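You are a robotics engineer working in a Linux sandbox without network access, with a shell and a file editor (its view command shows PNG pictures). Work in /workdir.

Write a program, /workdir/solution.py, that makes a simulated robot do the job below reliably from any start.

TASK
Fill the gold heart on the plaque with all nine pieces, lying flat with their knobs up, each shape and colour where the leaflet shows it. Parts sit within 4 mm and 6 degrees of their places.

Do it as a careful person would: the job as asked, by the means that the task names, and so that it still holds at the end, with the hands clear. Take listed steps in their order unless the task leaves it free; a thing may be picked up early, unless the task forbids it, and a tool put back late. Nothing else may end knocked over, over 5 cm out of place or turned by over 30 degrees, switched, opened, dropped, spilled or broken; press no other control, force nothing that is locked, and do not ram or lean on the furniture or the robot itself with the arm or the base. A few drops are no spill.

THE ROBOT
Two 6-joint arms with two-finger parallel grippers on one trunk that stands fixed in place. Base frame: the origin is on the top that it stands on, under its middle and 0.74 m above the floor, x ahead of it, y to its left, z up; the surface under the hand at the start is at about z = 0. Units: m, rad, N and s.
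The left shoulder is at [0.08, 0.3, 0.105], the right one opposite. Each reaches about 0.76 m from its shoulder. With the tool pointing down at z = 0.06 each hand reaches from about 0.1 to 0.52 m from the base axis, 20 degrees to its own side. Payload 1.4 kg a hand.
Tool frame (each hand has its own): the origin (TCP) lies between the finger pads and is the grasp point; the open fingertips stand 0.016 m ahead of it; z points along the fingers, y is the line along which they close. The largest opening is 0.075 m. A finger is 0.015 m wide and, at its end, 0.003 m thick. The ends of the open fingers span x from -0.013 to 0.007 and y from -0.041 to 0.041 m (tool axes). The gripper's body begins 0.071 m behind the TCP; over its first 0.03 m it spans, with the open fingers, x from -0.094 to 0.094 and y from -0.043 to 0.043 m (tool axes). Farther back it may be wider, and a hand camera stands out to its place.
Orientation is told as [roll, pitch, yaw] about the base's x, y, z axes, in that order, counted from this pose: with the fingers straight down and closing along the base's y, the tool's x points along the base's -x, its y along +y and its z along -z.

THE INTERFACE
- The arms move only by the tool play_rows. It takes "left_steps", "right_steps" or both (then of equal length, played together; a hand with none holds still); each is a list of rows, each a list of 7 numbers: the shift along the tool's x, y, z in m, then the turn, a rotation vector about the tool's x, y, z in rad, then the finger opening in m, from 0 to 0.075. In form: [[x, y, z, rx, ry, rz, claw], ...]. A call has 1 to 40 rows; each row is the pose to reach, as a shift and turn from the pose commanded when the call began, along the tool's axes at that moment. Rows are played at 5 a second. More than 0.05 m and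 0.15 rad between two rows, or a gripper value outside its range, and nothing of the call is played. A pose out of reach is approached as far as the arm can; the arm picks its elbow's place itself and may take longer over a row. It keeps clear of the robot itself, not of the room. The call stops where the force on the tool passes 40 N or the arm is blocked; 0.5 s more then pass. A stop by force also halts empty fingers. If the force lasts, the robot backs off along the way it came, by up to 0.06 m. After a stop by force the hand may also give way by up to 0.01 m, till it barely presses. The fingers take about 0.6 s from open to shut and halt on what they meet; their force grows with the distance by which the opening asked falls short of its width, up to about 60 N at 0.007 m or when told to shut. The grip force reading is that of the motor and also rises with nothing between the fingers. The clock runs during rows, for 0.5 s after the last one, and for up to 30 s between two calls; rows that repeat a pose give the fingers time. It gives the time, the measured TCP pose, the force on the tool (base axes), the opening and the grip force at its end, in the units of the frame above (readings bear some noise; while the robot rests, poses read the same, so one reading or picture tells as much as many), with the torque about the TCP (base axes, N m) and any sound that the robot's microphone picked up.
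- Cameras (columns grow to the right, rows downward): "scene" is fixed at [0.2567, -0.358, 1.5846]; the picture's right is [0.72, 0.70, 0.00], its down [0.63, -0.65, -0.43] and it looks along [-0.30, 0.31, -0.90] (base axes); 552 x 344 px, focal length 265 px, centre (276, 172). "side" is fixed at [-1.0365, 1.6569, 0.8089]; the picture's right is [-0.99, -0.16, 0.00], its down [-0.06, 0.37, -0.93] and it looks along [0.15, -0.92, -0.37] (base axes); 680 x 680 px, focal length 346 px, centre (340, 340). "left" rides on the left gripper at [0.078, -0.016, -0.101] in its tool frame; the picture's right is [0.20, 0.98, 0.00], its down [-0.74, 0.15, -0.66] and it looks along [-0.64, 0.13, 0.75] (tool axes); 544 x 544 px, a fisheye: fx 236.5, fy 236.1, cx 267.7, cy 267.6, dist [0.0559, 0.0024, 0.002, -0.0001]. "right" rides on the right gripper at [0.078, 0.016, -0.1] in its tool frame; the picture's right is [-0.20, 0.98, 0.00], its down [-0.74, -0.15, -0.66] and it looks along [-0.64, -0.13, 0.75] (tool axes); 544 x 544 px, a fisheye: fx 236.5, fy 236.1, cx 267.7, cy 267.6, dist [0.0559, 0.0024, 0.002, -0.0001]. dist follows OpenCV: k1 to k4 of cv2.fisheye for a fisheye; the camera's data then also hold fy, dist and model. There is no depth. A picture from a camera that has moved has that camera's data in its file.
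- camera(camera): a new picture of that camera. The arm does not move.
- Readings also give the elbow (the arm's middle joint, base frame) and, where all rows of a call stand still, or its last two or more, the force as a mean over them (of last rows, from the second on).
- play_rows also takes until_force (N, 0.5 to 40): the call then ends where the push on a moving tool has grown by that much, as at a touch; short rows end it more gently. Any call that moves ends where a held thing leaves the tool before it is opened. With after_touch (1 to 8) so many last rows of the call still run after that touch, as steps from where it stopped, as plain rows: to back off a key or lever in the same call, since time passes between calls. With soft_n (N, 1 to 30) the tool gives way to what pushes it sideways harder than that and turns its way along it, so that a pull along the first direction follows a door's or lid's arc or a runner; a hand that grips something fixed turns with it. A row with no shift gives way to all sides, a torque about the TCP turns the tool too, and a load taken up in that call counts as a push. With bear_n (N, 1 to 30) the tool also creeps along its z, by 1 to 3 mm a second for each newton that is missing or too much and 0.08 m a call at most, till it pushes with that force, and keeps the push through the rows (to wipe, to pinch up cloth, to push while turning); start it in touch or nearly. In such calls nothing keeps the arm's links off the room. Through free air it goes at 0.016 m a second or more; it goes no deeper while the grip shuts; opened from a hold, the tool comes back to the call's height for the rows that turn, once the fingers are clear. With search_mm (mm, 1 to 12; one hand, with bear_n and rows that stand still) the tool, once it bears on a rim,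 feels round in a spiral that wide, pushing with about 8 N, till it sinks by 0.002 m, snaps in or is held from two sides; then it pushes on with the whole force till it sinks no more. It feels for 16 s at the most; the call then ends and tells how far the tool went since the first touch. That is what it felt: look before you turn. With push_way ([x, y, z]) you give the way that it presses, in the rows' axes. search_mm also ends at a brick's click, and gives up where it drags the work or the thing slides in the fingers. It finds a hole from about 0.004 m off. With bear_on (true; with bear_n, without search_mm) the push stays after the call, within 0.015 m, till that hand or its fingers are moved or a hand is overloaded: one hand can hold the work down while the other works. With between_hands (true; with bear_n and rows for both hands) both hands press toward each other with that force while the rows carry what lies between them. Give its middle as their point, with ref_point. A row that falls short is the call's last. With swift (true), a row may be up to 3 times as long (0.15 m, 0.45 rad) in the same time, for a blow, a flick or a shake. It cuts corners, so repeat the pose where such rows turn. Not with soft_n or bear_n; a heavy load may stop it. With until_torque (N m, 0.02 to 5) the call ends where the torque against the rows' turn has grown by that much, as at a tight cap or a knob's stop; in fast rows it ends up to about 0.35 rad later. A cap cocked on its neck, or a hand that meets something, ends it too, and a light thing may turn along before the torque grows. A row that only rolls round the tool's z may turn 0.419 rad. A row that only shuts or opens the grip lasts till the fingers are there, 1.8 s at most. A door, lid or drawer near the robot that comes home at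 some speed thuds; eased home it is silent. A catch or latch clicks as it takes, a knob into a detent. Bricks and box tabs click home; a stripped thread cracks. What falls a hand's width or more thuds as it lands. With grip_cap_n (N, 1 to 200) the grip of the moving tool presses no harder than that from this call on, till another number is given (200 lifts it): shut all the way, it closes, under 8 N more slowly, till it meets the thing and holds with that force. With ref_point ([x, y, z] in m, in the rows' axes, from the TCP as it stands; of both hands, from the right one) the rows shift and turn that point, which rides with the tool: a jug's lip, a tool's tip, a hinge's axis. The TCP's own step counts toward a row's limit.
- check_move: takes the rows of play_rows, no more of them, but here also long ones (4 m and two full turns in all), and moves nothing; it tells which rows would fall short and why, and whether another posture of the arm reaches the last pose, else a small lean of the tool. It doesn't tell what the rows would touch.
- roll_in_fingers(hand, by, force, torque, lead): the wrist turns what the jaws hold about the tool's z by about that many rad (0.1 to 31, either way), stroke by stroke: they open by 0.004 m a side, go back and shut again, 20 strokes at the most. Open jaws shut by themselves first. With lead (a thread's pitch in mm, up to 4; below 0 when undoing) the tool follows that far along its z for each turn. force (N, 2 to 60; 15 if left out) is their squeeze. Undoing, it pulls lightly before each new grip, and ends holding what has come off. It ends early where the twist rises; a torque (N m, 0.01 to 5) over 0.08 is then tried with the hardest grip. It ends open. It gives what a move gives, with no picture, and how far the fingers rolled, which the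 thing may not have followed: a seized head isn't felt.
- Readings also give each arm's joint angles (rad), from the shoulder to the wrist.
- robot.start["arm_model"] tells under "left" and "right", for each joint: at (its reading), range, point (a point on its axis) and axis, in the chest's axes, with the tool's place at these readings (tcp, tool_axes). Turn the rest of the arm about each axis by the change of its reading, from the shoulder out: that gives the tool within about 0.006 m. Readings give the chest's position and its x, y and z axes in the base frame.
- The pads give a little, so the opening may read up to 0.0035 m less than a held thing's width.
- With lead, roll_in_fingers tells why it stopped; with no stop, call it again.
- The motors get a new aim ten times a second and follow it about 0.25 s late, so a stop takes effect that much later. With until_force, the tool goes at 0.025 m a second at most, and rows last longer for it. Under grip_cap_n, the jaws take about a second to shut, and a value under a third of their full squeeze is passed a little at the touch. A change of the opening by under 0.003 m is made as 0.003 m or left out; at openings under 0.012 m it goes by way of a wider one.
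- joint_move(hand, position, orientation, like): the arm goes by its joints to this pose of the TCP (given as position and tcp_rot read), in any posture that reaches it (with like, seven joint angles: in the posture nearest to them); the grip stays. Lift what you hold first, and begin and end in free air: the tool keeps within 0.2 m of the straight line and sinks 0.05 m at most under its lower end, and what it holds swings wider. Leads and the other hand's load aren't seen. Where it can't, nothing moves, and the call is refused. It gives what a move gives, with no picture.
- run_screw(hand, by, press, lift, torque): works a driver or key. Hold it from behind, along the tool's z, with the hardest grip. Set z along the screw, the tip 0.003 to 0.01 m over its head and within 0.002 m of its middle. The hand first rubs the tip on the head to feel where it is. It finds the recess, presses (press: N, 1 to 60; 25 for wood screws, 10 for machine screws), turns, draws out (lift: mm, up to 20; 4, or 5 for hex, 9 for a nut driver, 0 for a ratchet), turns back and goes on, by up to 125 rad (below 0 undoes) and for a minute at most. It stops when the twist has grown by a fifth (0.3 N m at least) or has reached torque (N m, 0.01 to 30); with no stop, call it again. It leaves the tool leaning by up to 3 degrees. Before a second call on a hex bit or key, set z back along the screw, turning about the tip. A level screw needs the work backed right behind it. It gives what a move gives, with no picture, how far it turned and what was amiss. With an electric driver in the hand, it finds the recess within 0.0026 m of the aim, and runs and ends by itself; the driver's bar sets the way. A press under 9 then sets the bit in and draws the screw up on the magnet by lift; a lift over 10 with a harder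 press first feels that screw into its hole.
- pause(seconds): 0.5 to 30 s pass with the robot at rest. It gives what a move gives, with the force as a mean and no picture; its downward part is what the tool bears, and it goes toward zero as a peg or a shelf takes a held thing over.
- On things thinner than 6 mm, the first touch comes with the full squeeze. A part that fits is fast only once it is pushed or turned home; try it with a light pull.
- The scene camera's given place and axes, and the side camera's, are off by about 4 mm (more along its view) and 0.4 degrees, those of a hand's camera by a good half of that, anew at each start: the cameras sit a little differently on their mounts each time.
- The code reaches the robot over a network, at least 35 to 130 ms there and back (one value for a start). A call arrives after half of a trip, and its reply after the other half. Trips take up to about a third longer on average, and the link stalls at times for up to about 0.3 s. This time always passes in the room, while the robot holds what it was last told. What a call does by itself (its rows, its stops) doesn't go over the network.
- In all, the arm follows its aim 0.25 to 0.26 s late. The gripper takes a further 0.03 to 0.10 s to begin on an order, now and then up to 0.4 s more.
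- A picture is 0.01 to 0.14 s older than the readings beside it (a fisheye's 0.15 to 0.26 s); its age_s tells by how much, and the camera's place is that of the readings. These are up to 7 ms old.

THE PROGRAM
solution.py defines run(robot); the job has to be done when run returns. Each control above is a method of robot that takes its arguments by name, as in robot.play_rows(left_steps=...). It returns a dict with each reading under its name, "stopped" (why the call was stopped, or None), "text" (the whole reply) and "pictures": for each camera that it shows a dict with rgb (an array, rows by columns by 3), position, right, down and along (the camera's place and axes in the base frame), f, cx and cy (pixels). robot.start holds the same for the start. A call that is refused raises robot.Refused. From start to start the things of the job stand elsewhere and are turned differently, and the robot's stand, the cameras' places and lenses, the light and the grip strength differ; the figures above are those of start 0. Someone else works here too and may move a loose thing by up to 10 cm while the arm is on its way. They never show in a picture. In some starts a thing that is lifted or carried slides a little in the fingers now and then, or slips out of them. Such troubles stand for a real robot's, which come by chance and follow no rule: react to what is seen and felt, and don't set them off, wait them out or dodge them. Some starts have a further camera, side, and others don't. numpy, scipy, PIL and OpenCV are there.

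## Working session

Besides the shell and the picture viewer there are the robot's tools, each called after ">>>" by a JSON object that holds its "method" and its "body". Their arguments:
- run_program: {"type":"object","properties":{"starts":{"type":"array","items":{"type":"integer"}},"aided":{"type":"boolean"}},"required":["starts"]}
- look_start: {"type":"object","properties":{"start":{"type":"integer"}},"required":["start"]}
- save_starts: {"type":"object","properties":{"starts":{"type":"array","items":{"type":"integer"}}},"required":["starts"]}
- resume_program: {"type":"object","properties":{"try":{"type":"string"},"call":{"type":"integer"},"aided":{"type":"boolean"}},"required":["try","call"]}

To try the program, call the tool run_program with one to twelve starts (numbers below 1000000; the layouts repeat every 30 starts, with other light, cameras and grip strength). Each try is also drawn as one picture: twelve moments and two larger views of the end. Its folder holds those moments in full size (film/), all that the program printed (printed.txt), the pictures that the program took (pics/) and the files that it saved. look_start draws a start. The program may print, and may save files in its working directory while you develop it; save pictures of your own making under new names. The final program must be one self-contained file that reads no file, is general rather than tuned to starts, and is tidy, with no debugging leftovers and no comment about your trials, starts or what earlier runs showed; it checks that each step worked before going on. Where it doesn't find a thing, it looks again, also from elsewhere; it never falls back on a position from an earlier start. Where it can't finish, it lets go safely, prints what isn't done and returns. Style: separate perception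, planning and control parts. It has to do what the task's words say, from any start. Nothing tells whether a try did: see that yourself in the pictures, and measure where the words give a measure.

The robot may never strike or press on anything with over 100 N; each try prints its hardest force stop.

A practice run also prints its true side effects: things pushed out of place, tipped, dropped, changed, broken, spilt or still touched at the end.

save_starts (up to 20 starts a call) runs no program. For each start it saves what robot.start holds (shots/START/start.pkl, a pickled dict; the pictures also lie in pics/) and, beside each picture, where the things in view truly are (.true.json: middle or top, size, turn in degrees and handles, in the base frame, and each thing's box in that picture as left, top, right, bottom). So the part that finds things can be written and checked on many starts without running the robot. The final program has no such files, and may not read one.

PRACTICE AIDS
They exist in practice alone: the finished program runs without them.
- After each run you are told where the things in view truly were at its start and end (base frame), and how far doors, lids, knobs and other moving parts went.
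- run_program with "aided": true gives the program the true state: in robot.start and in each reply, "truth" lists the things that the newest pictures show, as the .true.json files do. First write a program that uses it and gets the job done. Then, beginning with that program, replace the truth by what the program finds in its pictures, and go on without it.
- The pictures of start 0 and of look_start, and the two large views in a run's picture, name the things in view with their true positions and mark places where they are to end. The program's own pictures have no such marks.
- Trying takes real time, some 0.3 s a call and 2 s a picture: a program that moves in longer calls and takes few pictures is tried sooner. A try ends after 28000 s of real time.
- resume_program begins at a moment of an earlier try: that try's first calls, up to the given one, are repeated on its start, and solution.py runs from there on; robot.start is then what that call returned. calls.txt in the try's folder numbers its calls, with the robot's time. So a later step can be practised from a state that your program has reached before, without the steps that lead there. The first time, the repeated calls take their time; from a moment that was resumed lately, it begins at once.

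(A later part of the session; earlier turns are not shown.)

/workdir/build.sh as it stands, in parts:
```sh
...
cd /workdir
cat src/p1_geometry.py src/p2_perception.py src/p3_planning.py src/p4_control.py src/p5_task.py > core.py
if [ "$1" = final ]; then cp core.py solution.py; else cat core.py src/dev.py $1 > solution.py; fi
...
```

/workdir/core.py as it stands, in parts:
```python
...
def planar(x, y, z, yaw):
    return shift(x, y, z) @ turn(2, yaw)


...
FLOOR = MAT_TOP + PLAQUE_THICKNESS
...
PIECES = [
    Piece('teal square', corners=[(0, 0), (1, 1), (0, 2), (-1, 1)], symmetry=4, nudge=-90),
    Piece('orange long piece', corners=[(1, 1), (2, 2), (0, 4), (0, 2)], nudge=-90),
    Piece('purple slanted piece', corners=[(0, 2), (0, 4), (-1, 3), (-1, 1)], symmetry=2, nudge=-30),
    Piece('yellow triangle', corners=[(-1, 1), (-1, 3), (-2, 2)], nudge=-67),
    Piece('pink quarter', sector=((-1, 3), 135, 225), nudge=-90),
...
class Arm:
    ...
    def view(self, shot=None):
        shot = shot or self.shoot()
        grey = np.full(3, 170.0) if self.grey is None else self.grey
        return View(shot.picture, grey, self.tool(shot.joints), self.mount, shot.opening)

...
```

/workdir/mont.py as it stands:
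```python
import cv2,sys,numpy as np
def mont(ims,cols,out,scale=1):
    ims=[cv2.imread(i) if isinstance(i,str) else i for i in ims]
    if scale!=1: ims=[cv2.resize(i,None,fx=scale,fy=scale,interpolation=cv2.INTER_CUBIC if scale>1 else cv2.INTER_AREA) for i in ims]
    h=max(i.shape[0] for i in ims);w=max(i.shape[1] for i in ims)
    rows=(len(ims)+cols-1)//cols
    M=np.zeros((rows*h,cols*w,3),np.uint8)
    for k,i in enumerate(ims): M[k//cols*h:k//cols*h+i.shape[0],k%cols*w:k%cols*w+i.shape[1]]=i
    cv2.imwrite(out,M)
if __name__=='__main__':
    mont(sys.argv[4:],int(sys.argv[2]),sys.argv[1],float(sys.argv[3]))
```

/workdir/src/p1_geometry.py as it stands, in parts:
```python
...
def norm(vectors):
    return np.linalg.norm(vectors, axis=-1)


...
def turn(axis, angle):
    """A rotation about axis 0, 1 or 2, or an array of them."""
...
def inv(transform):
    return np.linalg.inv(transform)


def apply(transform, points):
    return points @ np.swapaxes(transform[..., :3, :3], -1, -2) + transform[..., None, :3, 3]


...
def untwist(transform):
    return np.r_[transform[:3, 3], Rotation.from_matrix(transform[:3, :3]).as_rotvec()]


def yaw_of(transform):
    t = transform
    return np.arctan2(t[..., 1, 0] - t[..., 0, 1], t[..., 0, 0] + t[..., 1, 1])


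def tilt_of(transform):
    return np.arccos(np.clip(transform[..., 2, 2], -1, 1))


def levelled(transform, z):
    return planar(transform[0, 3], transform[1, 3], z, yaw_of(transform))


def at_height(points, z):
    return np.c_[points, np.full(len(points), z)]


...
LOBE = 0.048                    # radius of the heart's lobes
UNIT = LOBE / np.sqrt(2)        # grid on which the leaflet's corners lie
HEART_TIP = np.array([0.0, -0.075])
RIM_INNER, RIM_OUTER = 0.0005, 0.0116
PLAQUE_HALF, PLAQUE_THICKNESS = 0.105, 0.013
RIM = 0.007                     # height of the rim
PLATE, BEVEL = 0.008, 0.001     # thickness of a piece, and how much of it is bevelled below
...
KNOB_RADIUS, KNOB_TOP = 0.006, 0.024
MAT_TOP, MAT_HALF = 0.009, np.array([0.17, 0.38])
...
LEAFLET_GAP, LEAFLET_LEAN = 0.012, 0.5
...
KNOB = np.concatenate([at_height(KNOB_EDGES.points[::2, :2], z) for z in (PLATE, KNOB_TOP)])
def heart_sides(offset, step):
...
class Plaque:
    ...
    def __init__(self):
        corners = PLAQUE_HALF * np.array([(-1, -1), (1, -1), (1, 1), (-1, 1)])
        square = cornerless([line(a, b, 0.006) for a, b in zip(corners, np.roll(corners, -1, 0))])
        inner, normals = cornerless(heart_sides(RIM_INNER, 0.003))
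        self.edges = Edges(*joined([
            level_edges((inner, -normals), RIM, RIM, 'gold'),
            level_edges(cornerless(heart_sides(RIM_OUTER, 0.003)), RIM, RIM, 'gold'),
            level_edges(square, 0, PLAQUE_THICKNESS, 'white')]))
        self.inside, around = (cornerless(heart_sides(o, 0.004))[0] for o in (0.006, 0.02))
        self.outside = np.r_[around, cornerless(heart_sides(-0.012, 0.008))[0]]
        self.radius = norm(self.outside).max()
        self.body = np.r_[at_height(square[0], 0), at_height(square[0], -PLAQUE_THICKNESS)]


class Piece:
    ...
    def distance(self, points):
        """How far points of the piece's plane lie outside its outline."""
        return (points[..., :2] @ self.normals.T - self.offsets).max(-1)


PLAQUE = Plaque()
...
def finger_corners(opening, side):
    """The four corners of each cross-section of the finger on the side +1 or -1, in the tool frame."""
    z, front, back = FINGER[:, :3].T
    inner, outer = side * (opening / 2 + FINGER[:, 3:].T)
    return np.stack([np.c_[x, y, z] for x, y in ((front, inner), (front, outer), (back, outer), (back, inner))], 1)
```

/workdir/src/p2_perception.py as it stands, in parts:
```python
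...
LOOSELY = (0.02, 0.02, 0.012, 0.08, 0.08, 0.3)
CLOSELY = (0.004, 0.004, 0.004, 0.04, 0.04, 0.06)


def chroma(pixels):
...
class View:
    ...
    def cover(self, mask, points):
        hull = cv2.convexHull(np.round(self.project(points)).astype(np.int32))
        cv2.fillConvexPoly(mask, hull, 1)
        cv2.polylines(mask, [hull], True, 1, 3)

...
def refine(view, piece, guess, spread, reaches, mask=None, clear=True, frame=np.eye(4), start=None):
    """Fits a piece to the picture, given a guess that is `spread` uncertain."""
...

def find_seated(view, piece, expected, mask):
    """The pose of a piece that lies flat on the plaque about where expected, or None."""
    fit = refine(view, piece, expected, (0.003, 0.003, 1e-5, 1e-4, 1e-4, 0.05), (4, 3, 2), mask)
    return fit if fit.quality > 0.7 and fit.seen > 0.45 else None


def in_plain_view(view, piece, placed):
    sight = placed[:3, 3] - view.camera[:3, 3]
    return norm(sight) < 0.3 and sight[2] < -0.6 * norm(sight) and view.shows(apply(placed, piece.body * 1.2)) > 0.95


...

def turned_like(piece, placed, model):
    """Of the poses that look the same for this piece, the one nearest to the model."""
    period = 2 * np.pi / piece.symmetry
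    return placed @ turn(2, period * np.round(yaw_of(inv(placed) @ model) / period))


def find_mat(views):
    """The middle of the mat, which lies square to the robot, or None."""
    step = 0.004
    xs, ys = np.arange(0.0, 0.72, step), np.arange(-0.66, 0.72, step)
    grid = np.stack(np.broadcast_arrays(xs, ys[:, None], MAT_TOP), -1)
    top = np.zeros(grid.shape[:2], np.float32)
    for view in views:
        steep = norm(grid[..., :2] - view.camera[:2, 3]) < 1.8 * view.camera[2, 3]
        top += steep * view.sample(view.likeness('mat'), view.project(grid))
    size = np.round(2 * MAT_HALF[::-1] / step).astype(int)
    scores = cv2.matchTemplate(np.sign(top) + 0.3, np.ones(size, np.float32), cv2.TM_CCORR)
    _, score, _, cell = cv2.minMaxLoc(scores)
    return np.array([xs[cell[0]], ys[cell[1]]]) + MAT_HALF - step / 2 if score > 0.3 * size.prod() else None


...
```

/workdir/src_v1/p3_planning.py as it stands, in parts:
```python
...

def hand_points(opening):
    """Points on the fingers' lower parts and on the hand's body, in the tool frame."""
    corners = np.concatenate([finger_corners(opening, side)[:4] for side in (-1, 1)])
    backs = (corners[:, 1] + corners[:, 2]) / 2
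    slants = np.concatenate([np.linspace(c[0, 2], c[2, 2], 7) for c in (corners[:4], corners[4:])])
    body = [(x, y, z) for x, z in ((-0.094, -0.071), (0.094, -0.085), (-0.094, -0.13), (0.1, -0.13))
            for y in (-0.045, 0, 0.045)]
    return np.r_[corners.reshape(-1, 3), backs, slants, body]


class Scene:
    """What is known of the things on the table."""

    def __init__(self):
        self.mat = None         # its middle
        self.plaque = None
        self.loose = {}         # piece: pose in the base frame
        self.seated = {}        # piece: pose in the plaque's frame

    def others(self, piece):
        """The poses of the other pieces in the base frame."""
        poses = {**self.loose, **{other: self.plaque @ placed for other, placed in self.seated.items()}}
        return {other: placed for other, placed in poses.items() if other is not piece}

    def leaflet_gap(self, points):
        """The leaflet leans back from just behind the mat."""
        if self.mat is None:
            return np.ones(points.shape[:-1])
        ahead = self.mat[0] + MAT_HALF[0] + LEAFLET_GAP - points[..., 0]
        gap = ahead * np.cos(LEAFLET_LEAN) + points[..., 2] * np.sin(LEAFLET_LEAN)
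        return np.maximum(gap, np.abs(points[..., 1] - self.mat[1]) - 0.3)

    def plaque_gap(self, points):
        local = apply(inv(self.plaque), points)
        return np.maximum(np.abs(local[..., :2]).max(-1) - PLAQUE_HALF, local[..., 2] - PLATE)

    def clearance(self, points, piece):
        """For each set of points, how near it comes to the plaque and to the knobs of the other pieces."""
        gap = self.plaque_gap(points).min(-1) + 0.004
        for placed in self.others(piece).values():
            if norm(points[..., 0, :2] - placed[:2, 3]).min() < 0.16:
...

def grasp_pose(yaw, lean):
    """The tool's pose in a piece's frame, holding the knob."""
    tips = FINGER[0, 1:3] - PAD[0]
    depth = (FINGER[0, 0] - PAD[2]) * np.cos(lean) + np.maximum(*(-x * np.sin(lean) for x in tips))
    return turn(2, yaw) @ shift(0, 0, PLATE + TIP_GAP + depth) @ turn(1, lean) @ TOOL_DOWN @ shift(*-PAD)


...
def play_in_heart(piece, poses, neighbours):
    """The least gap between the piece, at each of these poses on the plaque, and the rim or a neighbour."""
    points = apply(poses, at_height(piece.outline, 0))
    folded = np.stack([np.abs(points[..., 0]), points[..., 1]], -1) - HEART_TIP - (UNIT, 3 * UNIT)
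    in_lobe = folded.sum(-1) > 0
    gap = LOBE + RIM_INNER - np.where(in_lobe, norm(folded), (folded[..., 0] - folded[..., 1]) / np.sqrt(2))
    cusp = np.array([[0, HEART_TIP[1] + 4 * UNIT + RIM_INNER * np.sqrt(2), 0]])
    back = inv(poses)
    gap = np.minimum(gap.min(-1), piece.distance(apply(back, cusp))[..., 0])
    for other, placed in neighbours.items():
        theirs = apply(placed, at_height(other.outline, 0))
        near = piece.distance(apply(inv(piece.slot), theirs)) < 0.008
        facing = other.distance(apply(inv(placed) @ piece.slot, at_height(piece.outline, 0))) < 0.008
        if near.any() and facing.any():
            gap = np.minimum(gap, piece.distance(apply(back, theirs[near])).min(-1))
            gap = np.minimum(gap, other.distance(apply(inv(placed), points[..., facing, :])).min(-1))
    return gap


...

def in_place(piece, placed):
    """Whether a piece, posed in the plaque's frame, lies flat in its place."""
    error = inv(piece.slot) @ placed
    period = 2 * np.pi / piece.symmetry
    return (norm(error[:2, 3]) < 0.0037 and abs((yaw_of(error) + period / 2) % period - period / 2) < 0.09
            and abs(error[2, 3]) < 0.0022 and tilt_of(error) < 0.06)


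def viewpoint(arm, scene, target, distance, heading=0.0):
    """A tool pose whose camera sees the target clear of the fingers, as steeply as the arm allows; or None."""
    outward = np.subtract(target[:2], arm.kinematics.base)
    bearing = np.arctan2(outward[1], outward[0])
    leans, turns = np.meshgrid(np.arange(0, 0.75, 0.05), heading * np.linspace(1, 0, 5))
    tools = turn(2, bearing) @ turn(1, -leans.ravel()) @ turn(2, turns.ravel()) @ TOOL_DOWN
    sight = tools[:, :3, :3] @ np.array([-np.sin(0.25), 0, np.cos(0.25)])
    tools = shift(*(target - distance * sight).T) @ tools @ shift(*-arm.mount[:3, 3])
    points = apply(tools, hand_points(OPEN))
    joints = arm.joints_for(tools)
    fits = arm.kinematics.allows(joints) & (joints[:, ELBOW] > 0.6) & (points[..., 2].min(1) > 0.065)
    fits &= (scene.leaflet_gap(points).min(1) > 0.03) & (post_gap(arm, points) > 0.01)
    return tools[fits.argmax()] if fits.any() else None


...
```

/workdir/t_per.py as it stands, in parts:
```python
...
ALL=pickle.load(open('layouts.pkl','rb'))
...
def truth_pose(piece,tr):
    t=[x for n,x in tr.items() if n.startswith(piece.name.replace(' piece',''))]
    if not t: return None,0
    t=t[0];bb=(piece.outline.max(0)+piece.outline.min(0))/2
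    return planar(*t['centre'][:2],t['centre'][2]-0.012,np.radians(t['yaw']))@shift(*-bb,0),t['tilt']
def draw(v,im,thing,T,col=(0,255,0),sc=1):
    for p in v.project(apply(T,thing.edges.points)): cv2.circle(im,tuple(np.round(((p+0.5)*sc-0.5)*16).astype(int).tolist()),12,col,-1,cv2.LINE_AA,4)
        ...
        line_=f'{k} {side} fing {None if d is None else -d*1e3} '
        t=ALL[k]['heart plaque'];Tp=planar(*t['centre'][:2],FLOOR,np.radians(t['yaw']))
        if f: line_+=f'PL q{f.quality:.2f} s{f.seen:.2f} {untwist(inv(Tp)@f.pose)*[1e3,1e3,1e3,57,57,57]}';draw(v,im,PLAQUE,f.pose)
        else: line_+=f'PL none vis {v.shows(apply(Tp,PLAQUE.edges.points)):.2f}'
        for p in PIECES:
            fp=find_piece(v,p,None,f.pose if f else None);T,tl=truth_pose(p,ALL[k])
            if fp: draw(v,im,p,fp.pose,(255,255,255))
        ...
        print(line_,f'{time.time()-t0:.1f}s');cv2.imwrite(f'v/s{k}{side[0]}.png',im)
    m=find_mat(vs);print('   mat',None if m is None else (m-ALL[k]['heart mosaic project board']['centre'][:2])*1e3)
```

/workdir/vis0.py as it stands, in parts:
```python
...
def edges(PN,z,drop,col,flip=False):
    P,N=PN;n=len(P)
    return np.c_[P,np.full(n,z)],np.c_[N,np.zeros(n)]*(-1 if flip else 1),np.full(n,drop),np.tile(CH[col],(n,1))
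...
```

View /workdir/v/a.png

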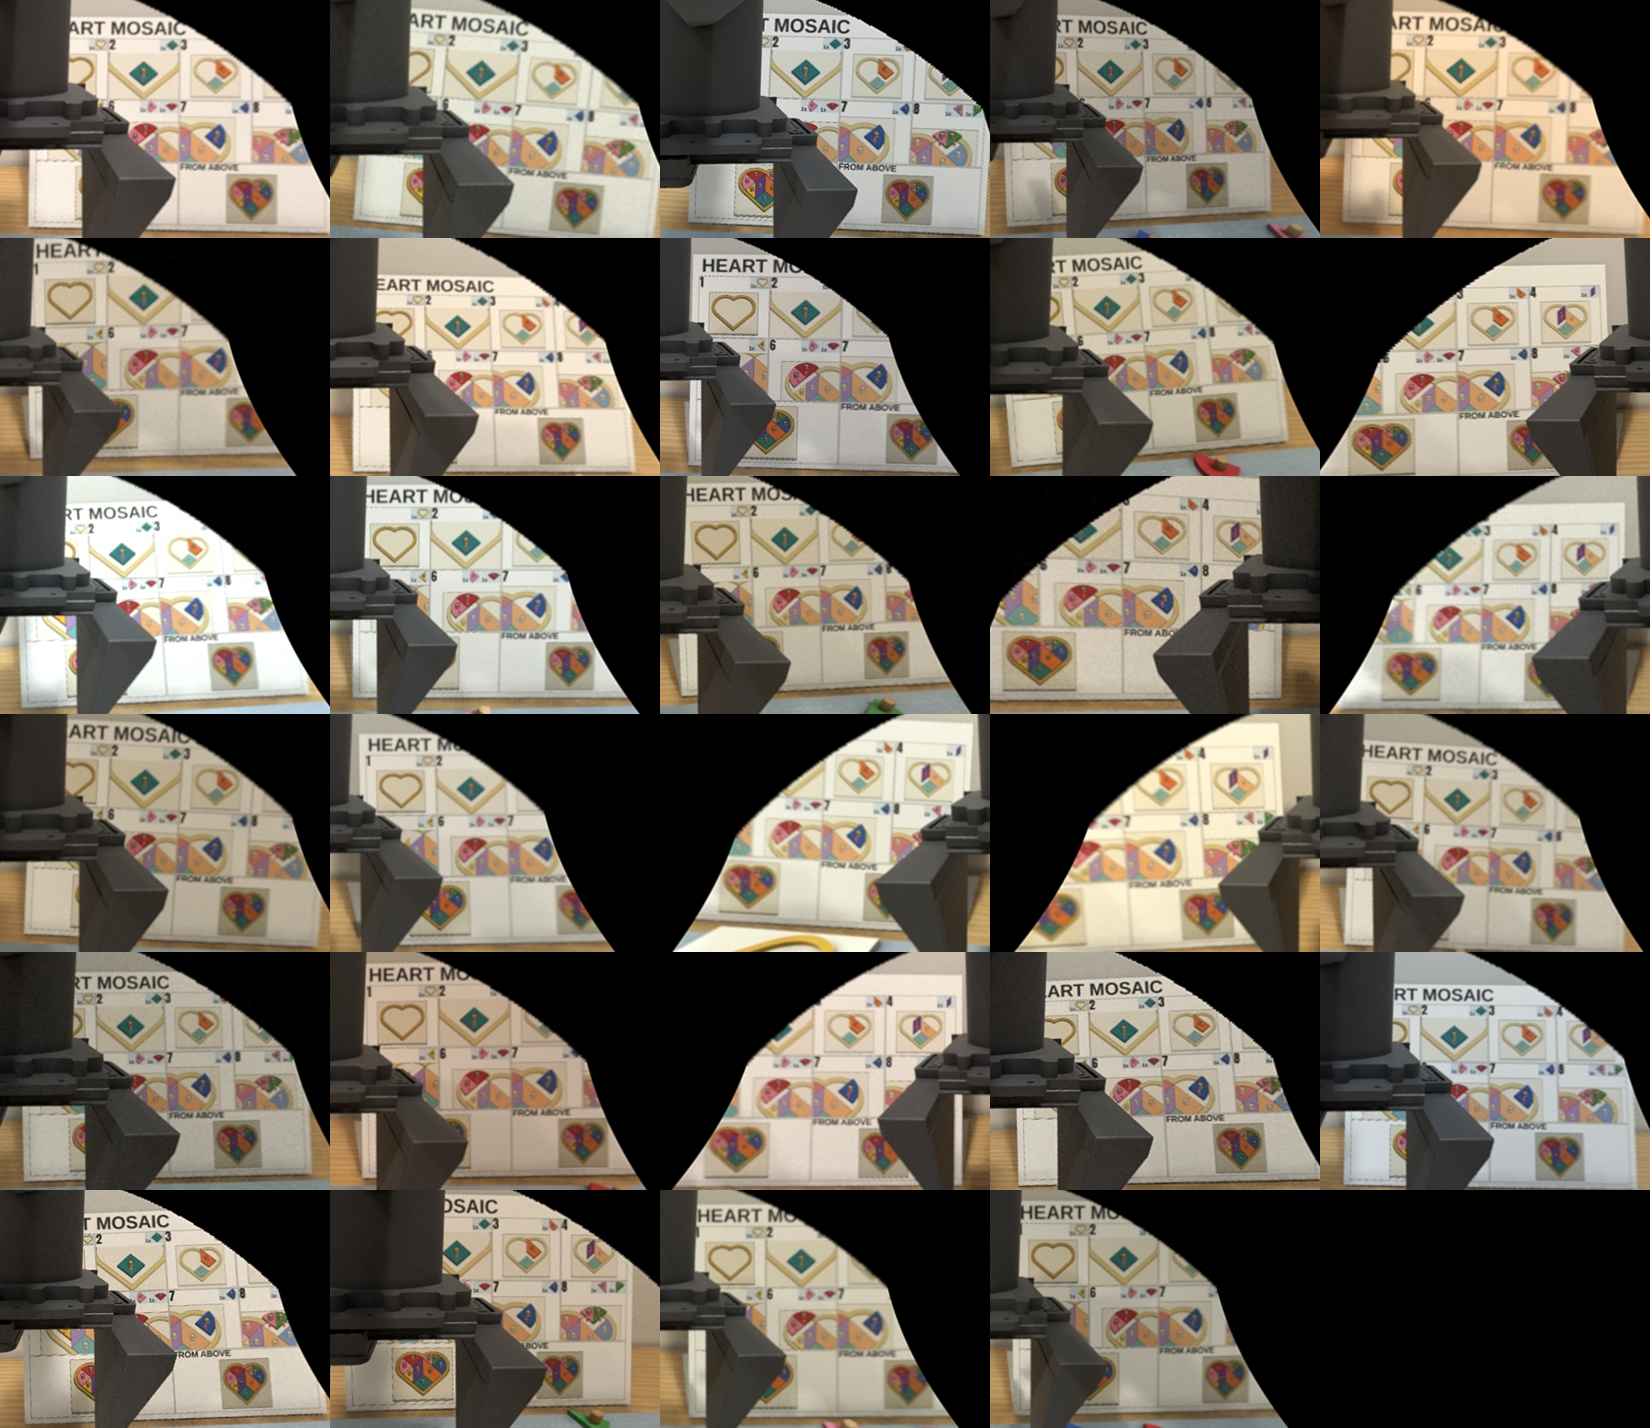

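View /workdir/v/b.png

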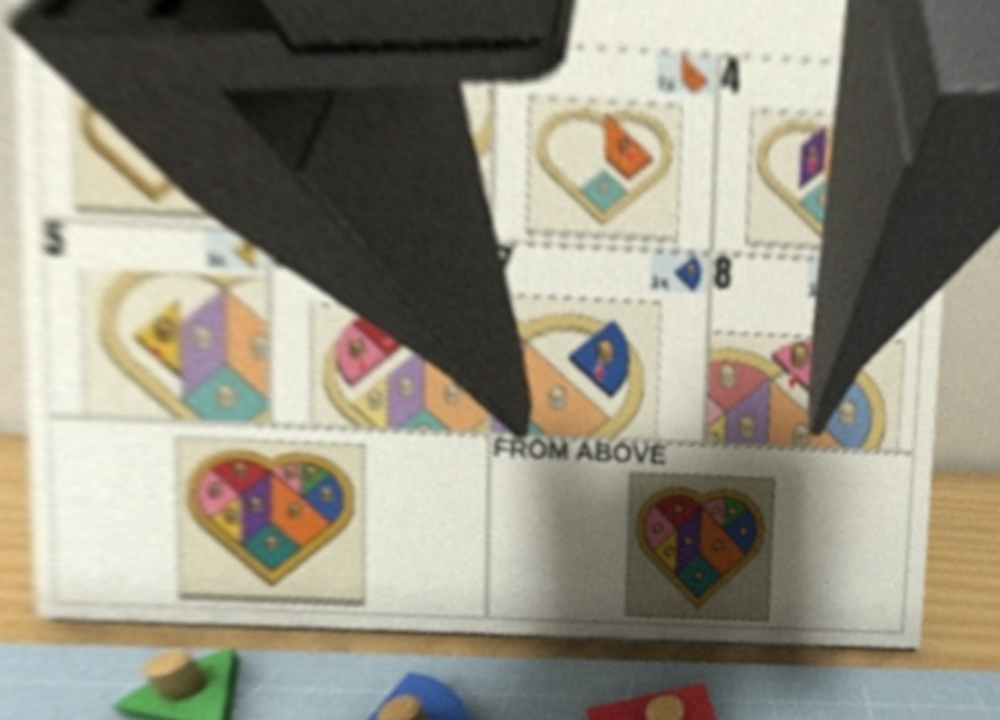

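```bash
cd /workdir && python3 - <<'E'
import re
p=open('src/p1_geometry.py').read()
p=p.replace('''        self.body = np.r_[at_height(square[0], 0), at_height(square[0], -PLAQUE_THICKNESS)]
''','''        self.cusp = np.r_[heart_sides(RIM_INNER, 0.1)[1][0][-1], 0]

    @staticmethod
    def depth(points):
        """How far points lie inside the rim; too much near the cusp between the lobes."""
        folded = np.stack([np.abs(points[..., 0]), points[..., 1]], -1) - HEART_TIP - (UNIT, 3 * UNIT)
        from_flank = (folded[..., 0] - folded[..., 1]) / np.sqrt(2)
        return LOBE + RIM_INNER - np.where(folded.sum(-1) > 0, norm(folded), from_flank)
''')
p=p.rstrip('\n')+'''


def hand_points(opening):
    """Points on the fingers' lower parts and on the hand's body, in the tool frame."""
    corners = np.concatenate([finger_corners(opening, side)[:4] for side in (-1, 1)])
    backs = (corners[:, 1] + corners[:, 2]) / 2
    slants = np.concatenate([np.linspace(c[0, 2], c[2, 2], 7) for c in (corners[:4], corners[4:])])
    body = [(x, y, z) for x, z in ((-0.094, -0.071), (0.094, -0.085), (-0.094, -0.13), (0.1, -0.13))
            for y in (-0.045, 0, 0.045)]
    return np.r_[corners.reshape(-1, 3), backs, slants, body]


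def in_place(piece, placed):
    """Whether a piece, posed in the plaque's frame, lies flat in its place."""
    error = inv(piece.slot) @ turned_like(piece, placed, piece.slot)
    return norm(error[:2, 3]) < 0.0037 and abs(yaw_of(error)) < 0.09 and abs(error[2, 3]) < 0.0025 and tilt_of(error) < 0.06


def turned_like(piece, placed, model):
    """Of the poses that look the same for this piece, the one nearest to the model."""
    period = 2 * np.pi / piece.symmetry
    return placed @ turn(2, period * np.round(yaw_of(inv(placed) @ model) / period))


class Scene:
    """What is known of the things on the table."""

    def __init__(self):
        self.mat = None         # its middle
        self.plaque = None
        self.loose = {}         # piece: pose in the base frame
        self.seated = {}        # piece: pose in the plaque's frame
        self.last_seen = {}     # piece that is neither: pose in the base frame

    def forget(self, piece):
        if piece in self.seated:
            self.last_seen[piece] = self.plaque @ self.seated.pop(piece)
        elif piece in self.loose:
            self.last_seen[piece] = self.loose.pop(piece)

    def others(self, piece):
        """The poses of the other pieces in the base frame."""
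        poses = {**self.loose, **{other: self.plaque @ placed for other, placed in self.seated.items()}}
        return {other: placed for other, placed in poses.items() if other is not piece}

    def clear_walls(self, piece, placed):
        """For each edge point of a piece posed in the plaque's frame, whether its wall is clear of rim and neighbours."""
        before = apply(placed, piece.edges.points + 0.003 * piece.edges.normals - PLATE * Z)
        depth = PLAQUE.depth(before)
        blocked = (depth < 0.003) & (depth > -RIM_OUTER - 0.003)
        for other, theirs in self.seated.items():
            if other is not piece:
                blocked |= other.distance(apply(inv(theirs), before)) < 0.003
        return ~blocked | (before[:, 2] > RIM - BEVEL)

    def leaflet_gap(self, points):
        """The leaflet leans back from just behind the mat."""
        if self.mat is None:
            return np.ones(points.shape[:-1])
        ahead = self.mat[0] + MAT_HALF[0] + LEAFLET_GAP - points[..., 0]
        gap = ahead * np.cos(LEAFLET_LEAN) + points[..., 2] * np.sin(LEAFLET_LEAN)
        return np.maximum(gap, np.abs(points[..., 1] - self.mat[1]) - 0.3)

    def plaque_gap(self, points):
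        local = apply(inv(self.plaque), points)
        return np.maximum(np.abs(local[..., :2]).max(-1) - PLAQUE_HALF, local[..., 2] - RIM)

    def clearance(self, points, piece):
        """For each set of points, how near it comes to the plaque and to the knobs of the other pieces."""
        gap = self.plaque_gap(points).min(-1) + 0.004
        for placed in self.others(piece).values():
            if norm(points[..., 0, :2] - placed[:2, 3]).min() < 0.16:
                local = apply(inv(placed), points)
                knob = np.maximum(np.hypot(local[..., 0], local[..., 1]) - KNOB_RADIUS, local[..., 2] - KNOB_TOP)
                gap = np.minimum(gap, knob.min(-1))
        return gap

    def free_spots(self, piece):
        """Places on the mat where the piece can lie, turned any way."""
        axes = [np.linspace(-half + 0.035, half - 0.035, int(half / 0.014)) for half in MAT_HALF]
        spots = at_height(self.mat + np.stack(np.meshgrid(*axes), -1).reshape(-1, 2), MAT_TOP)
        gap = np.minimum(self.plaque_gap(spots), self.leaflet_gap(spots))
        for other, placed in self.others(piece).items():
            gap = np.minimum(gap, other.distance(apply(inv(placed), spots)))
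        return spots[gap > piece.radius + 0.012]


'''
open('src/p1_geometry.py','w').write(p)

p=open('src/p3_planning.py').read()
a=p.index('def hand_points');b=p.index('def grasp_pose')
p=p[:a]+p[b:]
a=p.index('def in_place');b=p.index('def viewpoint')
p=p[:a]+p[b:]
a=p.index("    folded = np.stack([np.abs(points");b=p.index("    for other, placed in neighbours.items():")
p=p[:a]+'''    back = inv(poses)
    gap = np.minimum(PLAQUE.depth(points).min(-1), piece.distance(apply(back, PLAQUE.cusp[None]))[..., 0])
'''+p[b:]
open('src/p3_planning.py','w').write(p)

p=open('src/p2_perception.py').read()
a=p.index('def turned_like');b=p.index('def find_mat')
p=p[:a]+p[b:]
a=p.index('def find_seated');b=p.index('def in_plain_view')
p=p[:a]+'''def find_seated(view, scene, plaque, piece, mask):
    """The fit, in the plaque's frame, of a piece that is taken to lie flat about where it was seated."""
    mask = mask.copy()
    for other, placed in scene.seated.items():
        if other is not piece:
            view.cover(mask, apply(plaque @ placed, KNOB))
    placed = scene.seated[piece]
    fit = refine(view, piece, plaque @ placed, FLAT, (4, 3, 2), mask, scene.clear_walls(piece, placed))
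    return fit._replace(pose=levelled(inv(plaque) @ fit.pose, 0))


'''+p[b:]
p=p.replace("CLOSELY = (0.004, 0.004, 0.004, 0.04, 0.04, 0.06)\n","CLOSELY = (0.004, 0.004, 0.004, 0.04, 0.04, 0.06)\nFLAT = (0.003, 0.003, 1e-5, 1e-4, 1e-4, 0.05)\n")
open('src/p2_perception.py','w').write(p)

p=open('t_per.py').read()
p=p.replace("if f: line_+=f'PL q{f.quality:.2f} s{f.seen:.2f} {untwist(inv(Tp)@f.pose)*[1e3,1e3,1e3,57,57,57]}';draw(v,im,PLAQUE,f.pose)","if f is not None: line_+=f'PL {untwist(inv(Tp)@f)*[1e3,1e3,1e3,57,57,57]}';draw(v,im,PLAQUE,f)")
p=p.replace("f.pose if f else None","f")
open('t_per.py','w').write(p)
E
./build.sh; python3 t_per.py 2>&1 | tee q.txt | grep -v mat | cut -c1-170
```

```text
1529 solution.py
0 left fing [-1.1  1.   2.5] PL [-0.6  5.6 -3.5  0.4 -0.3 -1.7]
    BAD pink quarter q0.92 s0.52 [ 269.3 -133.3  -14.6   17.5   -6.3   31.3] tilt 0 18 d0.28 3.3s
0 right fing [-0.5  1.7 -0.4] PL none vis 0.19 3.7s
1 left fing [-2.  -2.2  0.6] PL none vis 0.52
    MISS red quarter vis 1.00 d0.32 tilt 0 3.6s
1 right fing [ 3.6 -1.1 -2.1] PL none vis 0.08
    BAD pink quarter q0.75 s0.69 [ 45.3 368.8  -8.3 -22.3 -29.2 107.9] tilt 0 32 d0.56 2.9s
2 left fing [ 3.4  1.3 -4. ] PL [-1.5 -3.9 -5.6  1.5  1.3 -2.2] 2.5s
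2 right fing [ 1.9  0.3 -2.3] PL none vis 0.13
    BAD pink quarter q0.68 s0.68 [484.1  -6.2 -18.   15.7  19.  163.2] tilt 0 17 d0.64 3.1s
3 left fing [ 2.1  0.9 -1.4] PL [ 7.8 20.1 -5.8  0.6  0.5  5.2]
    BAD pink wedge q0.91 s0.59 [-35.    3.9  -3.4   2.4  -0.8   5. ] tilt 0 3 d0.38 2.8s
3 right fing [-0.1  2.  -1. ] PL none vis 0.01 1.2s
4 left fing [ 0.4 -1.3  2.2] PL none vis 0.24 2.8s
4 right fing [ 0.9  1.8 -0.9] PL none vis 0.04 1.8s
5 left fing [ 0.9  2.  -0.9] PL none vis 0.25 2.6s
5 right fing [-0.3 -0.4  2.4] PL none vis 0.03 2.9s
6 left fing [3.7 0.9 0.2] PL [-2.3  0.   0.1 -4.3  0.6  0.9] 2.1s
6 right fing [-1.3  2.   2.6] PL [-3.9  4.  10.1 -4.1  1.5 -1.9] 3.0s
7 left fing [ 2.7 -0.2 -1.7] PL none vis 0.25 3.0s
7 right fing [ 2.  -0.1 -1.9] PL none vis 0.04 3.9s
8 left fing [ 0.1  0.2 -0.8] PL [ 9.1 14.8  8.6 -0.8 -3.   4.2] 2.7s
8 right fing [-5.2 -0.   3.2] PL none vis 0.04 4.0s
9 left fing [ 1.5 -0.9  0.3] PL [ 0.3 21.7 -6.5  2.8  0.6  3.1] 1.6s
9 right fing [ 2.8 -1.1 -1.8] PL [  8.  -23.   -3.6  -2.   -0.6   4.3] 3.4s
10 left fing [0.8 0.3 0.8] PL [ 7.7  6.9 10.4 -3.  -1.3  3.2]
    BAD pink quarter q0.83 s0.75 [-256.7 -306.8  -16.2    4.9  -20.4   98.7] tilt 0 19 d0.09 4.6s
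10 right fing [2.9 1.2 0.3] PL none vis 0.01 1.8s
11 left fing [-1.2 -0.3 -1. ] PL [ 2.   8.9 -3.3  1.4 -0.6  1.2] 3.1s
11 right fing [-0.4 -0.2  2.3] PL none vis 0.04 4.2s
12 left fing [-1.1  1.3 -0.9] PL [ 4.6 18.9  1.5  1.5 -1.1  3.6] 1.4s
12 right fing [-0.4 -0.8  0.7] PL none vis 0.20
    BAD green wedge q0.84 s0.73 [ 13.4   2.7  14.4 -32.3   7.4 129. ] tilt 0 27 d0.33 3.2s
13 left fing [ 0.2 -0.1  0.2] PL none vis 0.09 2.7s
13 right fing [-2.3  2.   3.2] PL none vis 0.48
    BAD green wedge q0.74 s0.68 [  48.7   11.2  -10.2   -3.6   16.7 -105.7] tilt 0 15 d0.35 2.6s
14 left fing [-1.9 -0.  -2.3] PL [-0.3  5.9  0.5 -4.5  0.4  2.1] 1.0s
14 right fing [-2.8  0.   1.1] PL [ 1.4  1.1 -3.1 -2.3 -0.7 -0.8] 1.8s
15 left fing [ 1.1 -0.5  1.8] PL [ -6.8  -1.2 -13.4   2.2   2.1  -1.7] 3.2s
15 right fing [-2.5 -0.3  2.2] PL none vis 0.04 2.6s
16 left fing [0.5 2.5 1.4] PL none vis 0.20 0.6s
16 right fing [-0.1  2.3 -4.5] PL none vis 0.05 2.8s
17 left fing [-3.3  1.3  0.7] PL [23.6  2.   2.1  0.9 -3.3 -3.4] 1.7s
17 right fing [ 1.1 -0.3  3.8] PL [-11.5  -2.7   9.9  -2.4   0.4  -1.8]
    BAD pink quarter q0.98 s0.51 [-419.1 -155.7    4.3   31.2    5.5   45.1] tilt 0 31 d0.46 2.2s
18 left fing [-0.1  1.3  0.6] PL none vis 0.05 2.2s
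18 right fing [-2.9  1.8 -0.6] PL none vis 0.19 3.3s
19 left fing [ 1.2  3.7 -1.2] PL none vis 0.40
    BAD pink wedge q0.90 s0.80 [ -24.7   18.4  -11.4  -26.5   -4.6 -133.9] tilt 0 21 d0.42 3.2s
19 right fing [ 1.1  0.3 -2.2] PL [  8.6   0.  -19.6   0.4  -3.    0.1]
    BAD yellow triangle q0.76 s0.54 [  3.7  -5.2  -5.6 -32.6  -8.1  14.3] tilt 0 34 d0.10 3.3s
20 left fing [-1.   2.1  0.3] PL [ 2.3  4.6  1.1 -1.1 -0.6  1.6] 2.3s
20 right fing [ 2.4  2.3 -1.1] PL none vis 0.08
    BAD red quarter q0.84 s0.84 [ 16.6  22.7 -17.4  -0.7   2.    5.4] tilt 0 2 d0.39 2.6s
21 left fing [-0.8  0.4 -0.6] PL [ 0.1 -2.1  1.4  0.5 -1.  -0.9] 4.2s
21 right fing [1.5 1.  3.5] PL none vis 0.21
    BAD yellow triangle q0.88 s0.54 [  -3.1  -16.9  -11.5  -26.5   29.5 -119. ] tilt 0 33 d0.14 3.6s
22 left fing [-1.7  0.   2.7] PL none vis 0.01 2.3s
22 right fing [-0.7  2.6 -1.1] PL [ 1.8 -6.2  2.9 -1.8  0.6  1.1] 3.3s
23 left fing [ 1.9  3.5 -0.7] PL none vis 0.25 2.5s
23 right fing [-0.2 -1.2  1.9] PL [  7.6  12.1 -19.1   1.   -3.6  -2. ]
    BAD pink wedge q0.76 s0.79 [ -47.    -4.    -0.5  -12.7   10.7 -127.3] tilt 0 13 d0.41 3.4s
24 left fing [-2.5 -0.1  0.5] PL [ 2.6 -4.5  9.6 -3.3 -2.3 -0.2] 3.7s
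24 right fing [1.4 0.2 0.4] PL none vis 0.04 2.1s
25 left fing [ 0.6 -1.8 -2. ] PL [-1.5 -5.1 -0.9 -2.8  0.5 -0.5]
    BAD blue quarter q0.91 s0.51 [  2.6  -3.9 -18.5   2.1 -22.7   0.4] tilt 0 23 d0.19 2.9s
25 right fing [-1.7  1.3 -0.6] PL none vis 0.04
    BAD pink wedge q0.85 s0.68 [ -12.4   27.7    8.6  -23.4   -3.  -135. ] tilt 0 19 d0.40 2.0s
26 left fing [-2.9 -0.   1.9] PL [-0.1 -4.1  4.4 -2.1  2.3  0.9] 2.0s
26 right fing [-0.8  2.   2.7] PL none vis 0.02 1.4s
27 left fing [0.6 0.  1.4] PL [ 1.6 13.  -6.3  2.2  0.5  2.4] 2.7s
27 right fing [ 0.2  1.8 -0.3] PL none vis 0.04 2.4s
28 left fing [-0.3  2.3  0.7] PL none vis 0.22 2.5s
28 right fing [-2.9  0.9  4.4] PL none vis 0.03 2.5s
29 left fing [-0.1 -1.7 -3.3] PL none vis 0.24 2.2s
29 right fing [ 3.4  1.5 -1.5] PL none vis 0.04 1.7s
```

```bash
cd /workdir && cat > q.py <<'E'
from t_per import *
for k in range(30):
    t=ALL[k]['heart plaque'];Tp=planar(*t['centre'][:2],FLOOR,np.radians(t['yaw']))
    P={p:truth_pose(p,ALL[k]) for p in PIECES};P={p:v for p,v in P.items() if v[0] is not None}
    sc=Scene();sc.plaque=Tp
    for p,(T,tl) in P.items():
        tr=[x for n,x in ALL[k].items() if n.startswith(p.name.replace(' piece',''))][0]
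        pts=apply(T,at_height(p.outline,0))
        pg=(np.abs(apply(inv(Tp),pts)[:,:2]).max(1)-PLAQUE_HALF).min()
        ng=min((o.distance(apply(inv(To),pts)).min(),o.name) for o,(To,_) in P.items() if o is not p)
        if tl or tr['foot_top_z'][0]>0.0095 or pg<0.003 or ng[0]<0.003: print(k,len(P),p.name,'tilt',tl,tr['foot_top_z'],f'plaque gap {pg*1e3:.0f} neighbour {ng[0]*1e3:.0f} {ng[1]}',tr['centre'],'mat',ALL[k]['heart mosaic project board']['centre'][:2])
E
python3 q.py
```

```text
2 9 teal square tilt 18 [-0.005, 0.045] plaque gap 178 neighbour 34 purple slanted piece [0.203, 0.458, 0.02] mat [0.381, 0.156]
4 9 pink quarter tilt 27 [-0.003, 0.046] plaque gap 49 neighbour 53 teal square [0.162, 0.228, 0.021] mat [0.334, 0.044]
5 9 purple slanted piece tilt 1 [0.009, 0.034] plaque gap 220 neighbour 92 teal square [0.377, 0.437, 0.022] mat [0.332, 0.059]
7 9 purple slanted piece tilt 1 [0.009, 0.034] plaque gap 231 neighbour 72 teal square [0.358, 0.427, 0.022] mat [0.334, 0.044]
7 9 pink quarter tilt 15 [-0.001, 0.042] plaque gap 30 neighbour 101 teal square [0.16, 0.201, 0.02] mat [0.334, 0.044]
8 9 teal square tilt 14 [-0.005, 0.041] plaque gap 261 neighbour 29 purple slanted piece [0.326, 0.487, 0.018] mat [0.384, 0.094]
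9 9 teal square tilt 14 [-0.004, 0.041] plaque gap 258 neighbour 97 purple slanted piece [0.265, 0.386, 0.018] mat [0.384, -0.006]
10 9 teal square tilt 20 [-0.007, 0.047] plaque gap 253 neighbour 21 purple slanted piece [0.247, 0.479, 0.02] mat [0.334, 0.094]
10 9 yellow triangle tilt 22 [-0.005, 0.044] plaque gap 64 neighbour 96 orange long piece [0.157, -0.09, 0.019] mat [0.334, 0.094]
13 9 teal square tilt 16 [0.0, 0.041] plaque gap 97 neighbour 22 pink quarter [0.21, 0.18, 0.02] mat [0.384, -0.056]
14 9 teal square tilt 16 [-0.004, 0.043] plaque gap 250 neighbour 56 purple slanted piece [0.291, 0.38, 0.02] mat [0.384, -0.006]
16 9 yellow triangle tilt 24 [-0.008, 0.044] plaque gap 64 neighbour 119 red quarter [0.149, -0.145, 0.018] mat [0.332, 0.035]
20 9 pink quarter tilt 15 [0.0, 0.041] plaque gap 87 neighbour 53 teal square [0.209, 0.31, 0.02] mat [0.384, 0.094]
21 9 purple slanted piece tilt 1 [0.009, 0.034] plaque gap 234 neighbour 44 pink quarter [0.418, 0.426, 0.022] mat [0.384, 0.044]
26 9 purple slanted piece tilt 10 [0.0, 0.041] plaque gap 218 neighbour 102 teal square [0.405, 0.529, 0.02] mat [0.334, 0.144]
27 9 orange long piece tilt 11 [-0.001, 0.044] plaque gap 220 neighbour 73 yellow triangle [0.355, -0.285, 0.022] mat [0.384, 0.094]
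29 8 teal square tilt 20 [-0.008, 0.047] plaque gap 255 neighbour 50 purple slanted piece [0.243, 0.43, 0.02] mat [0.334, 0.044]
```

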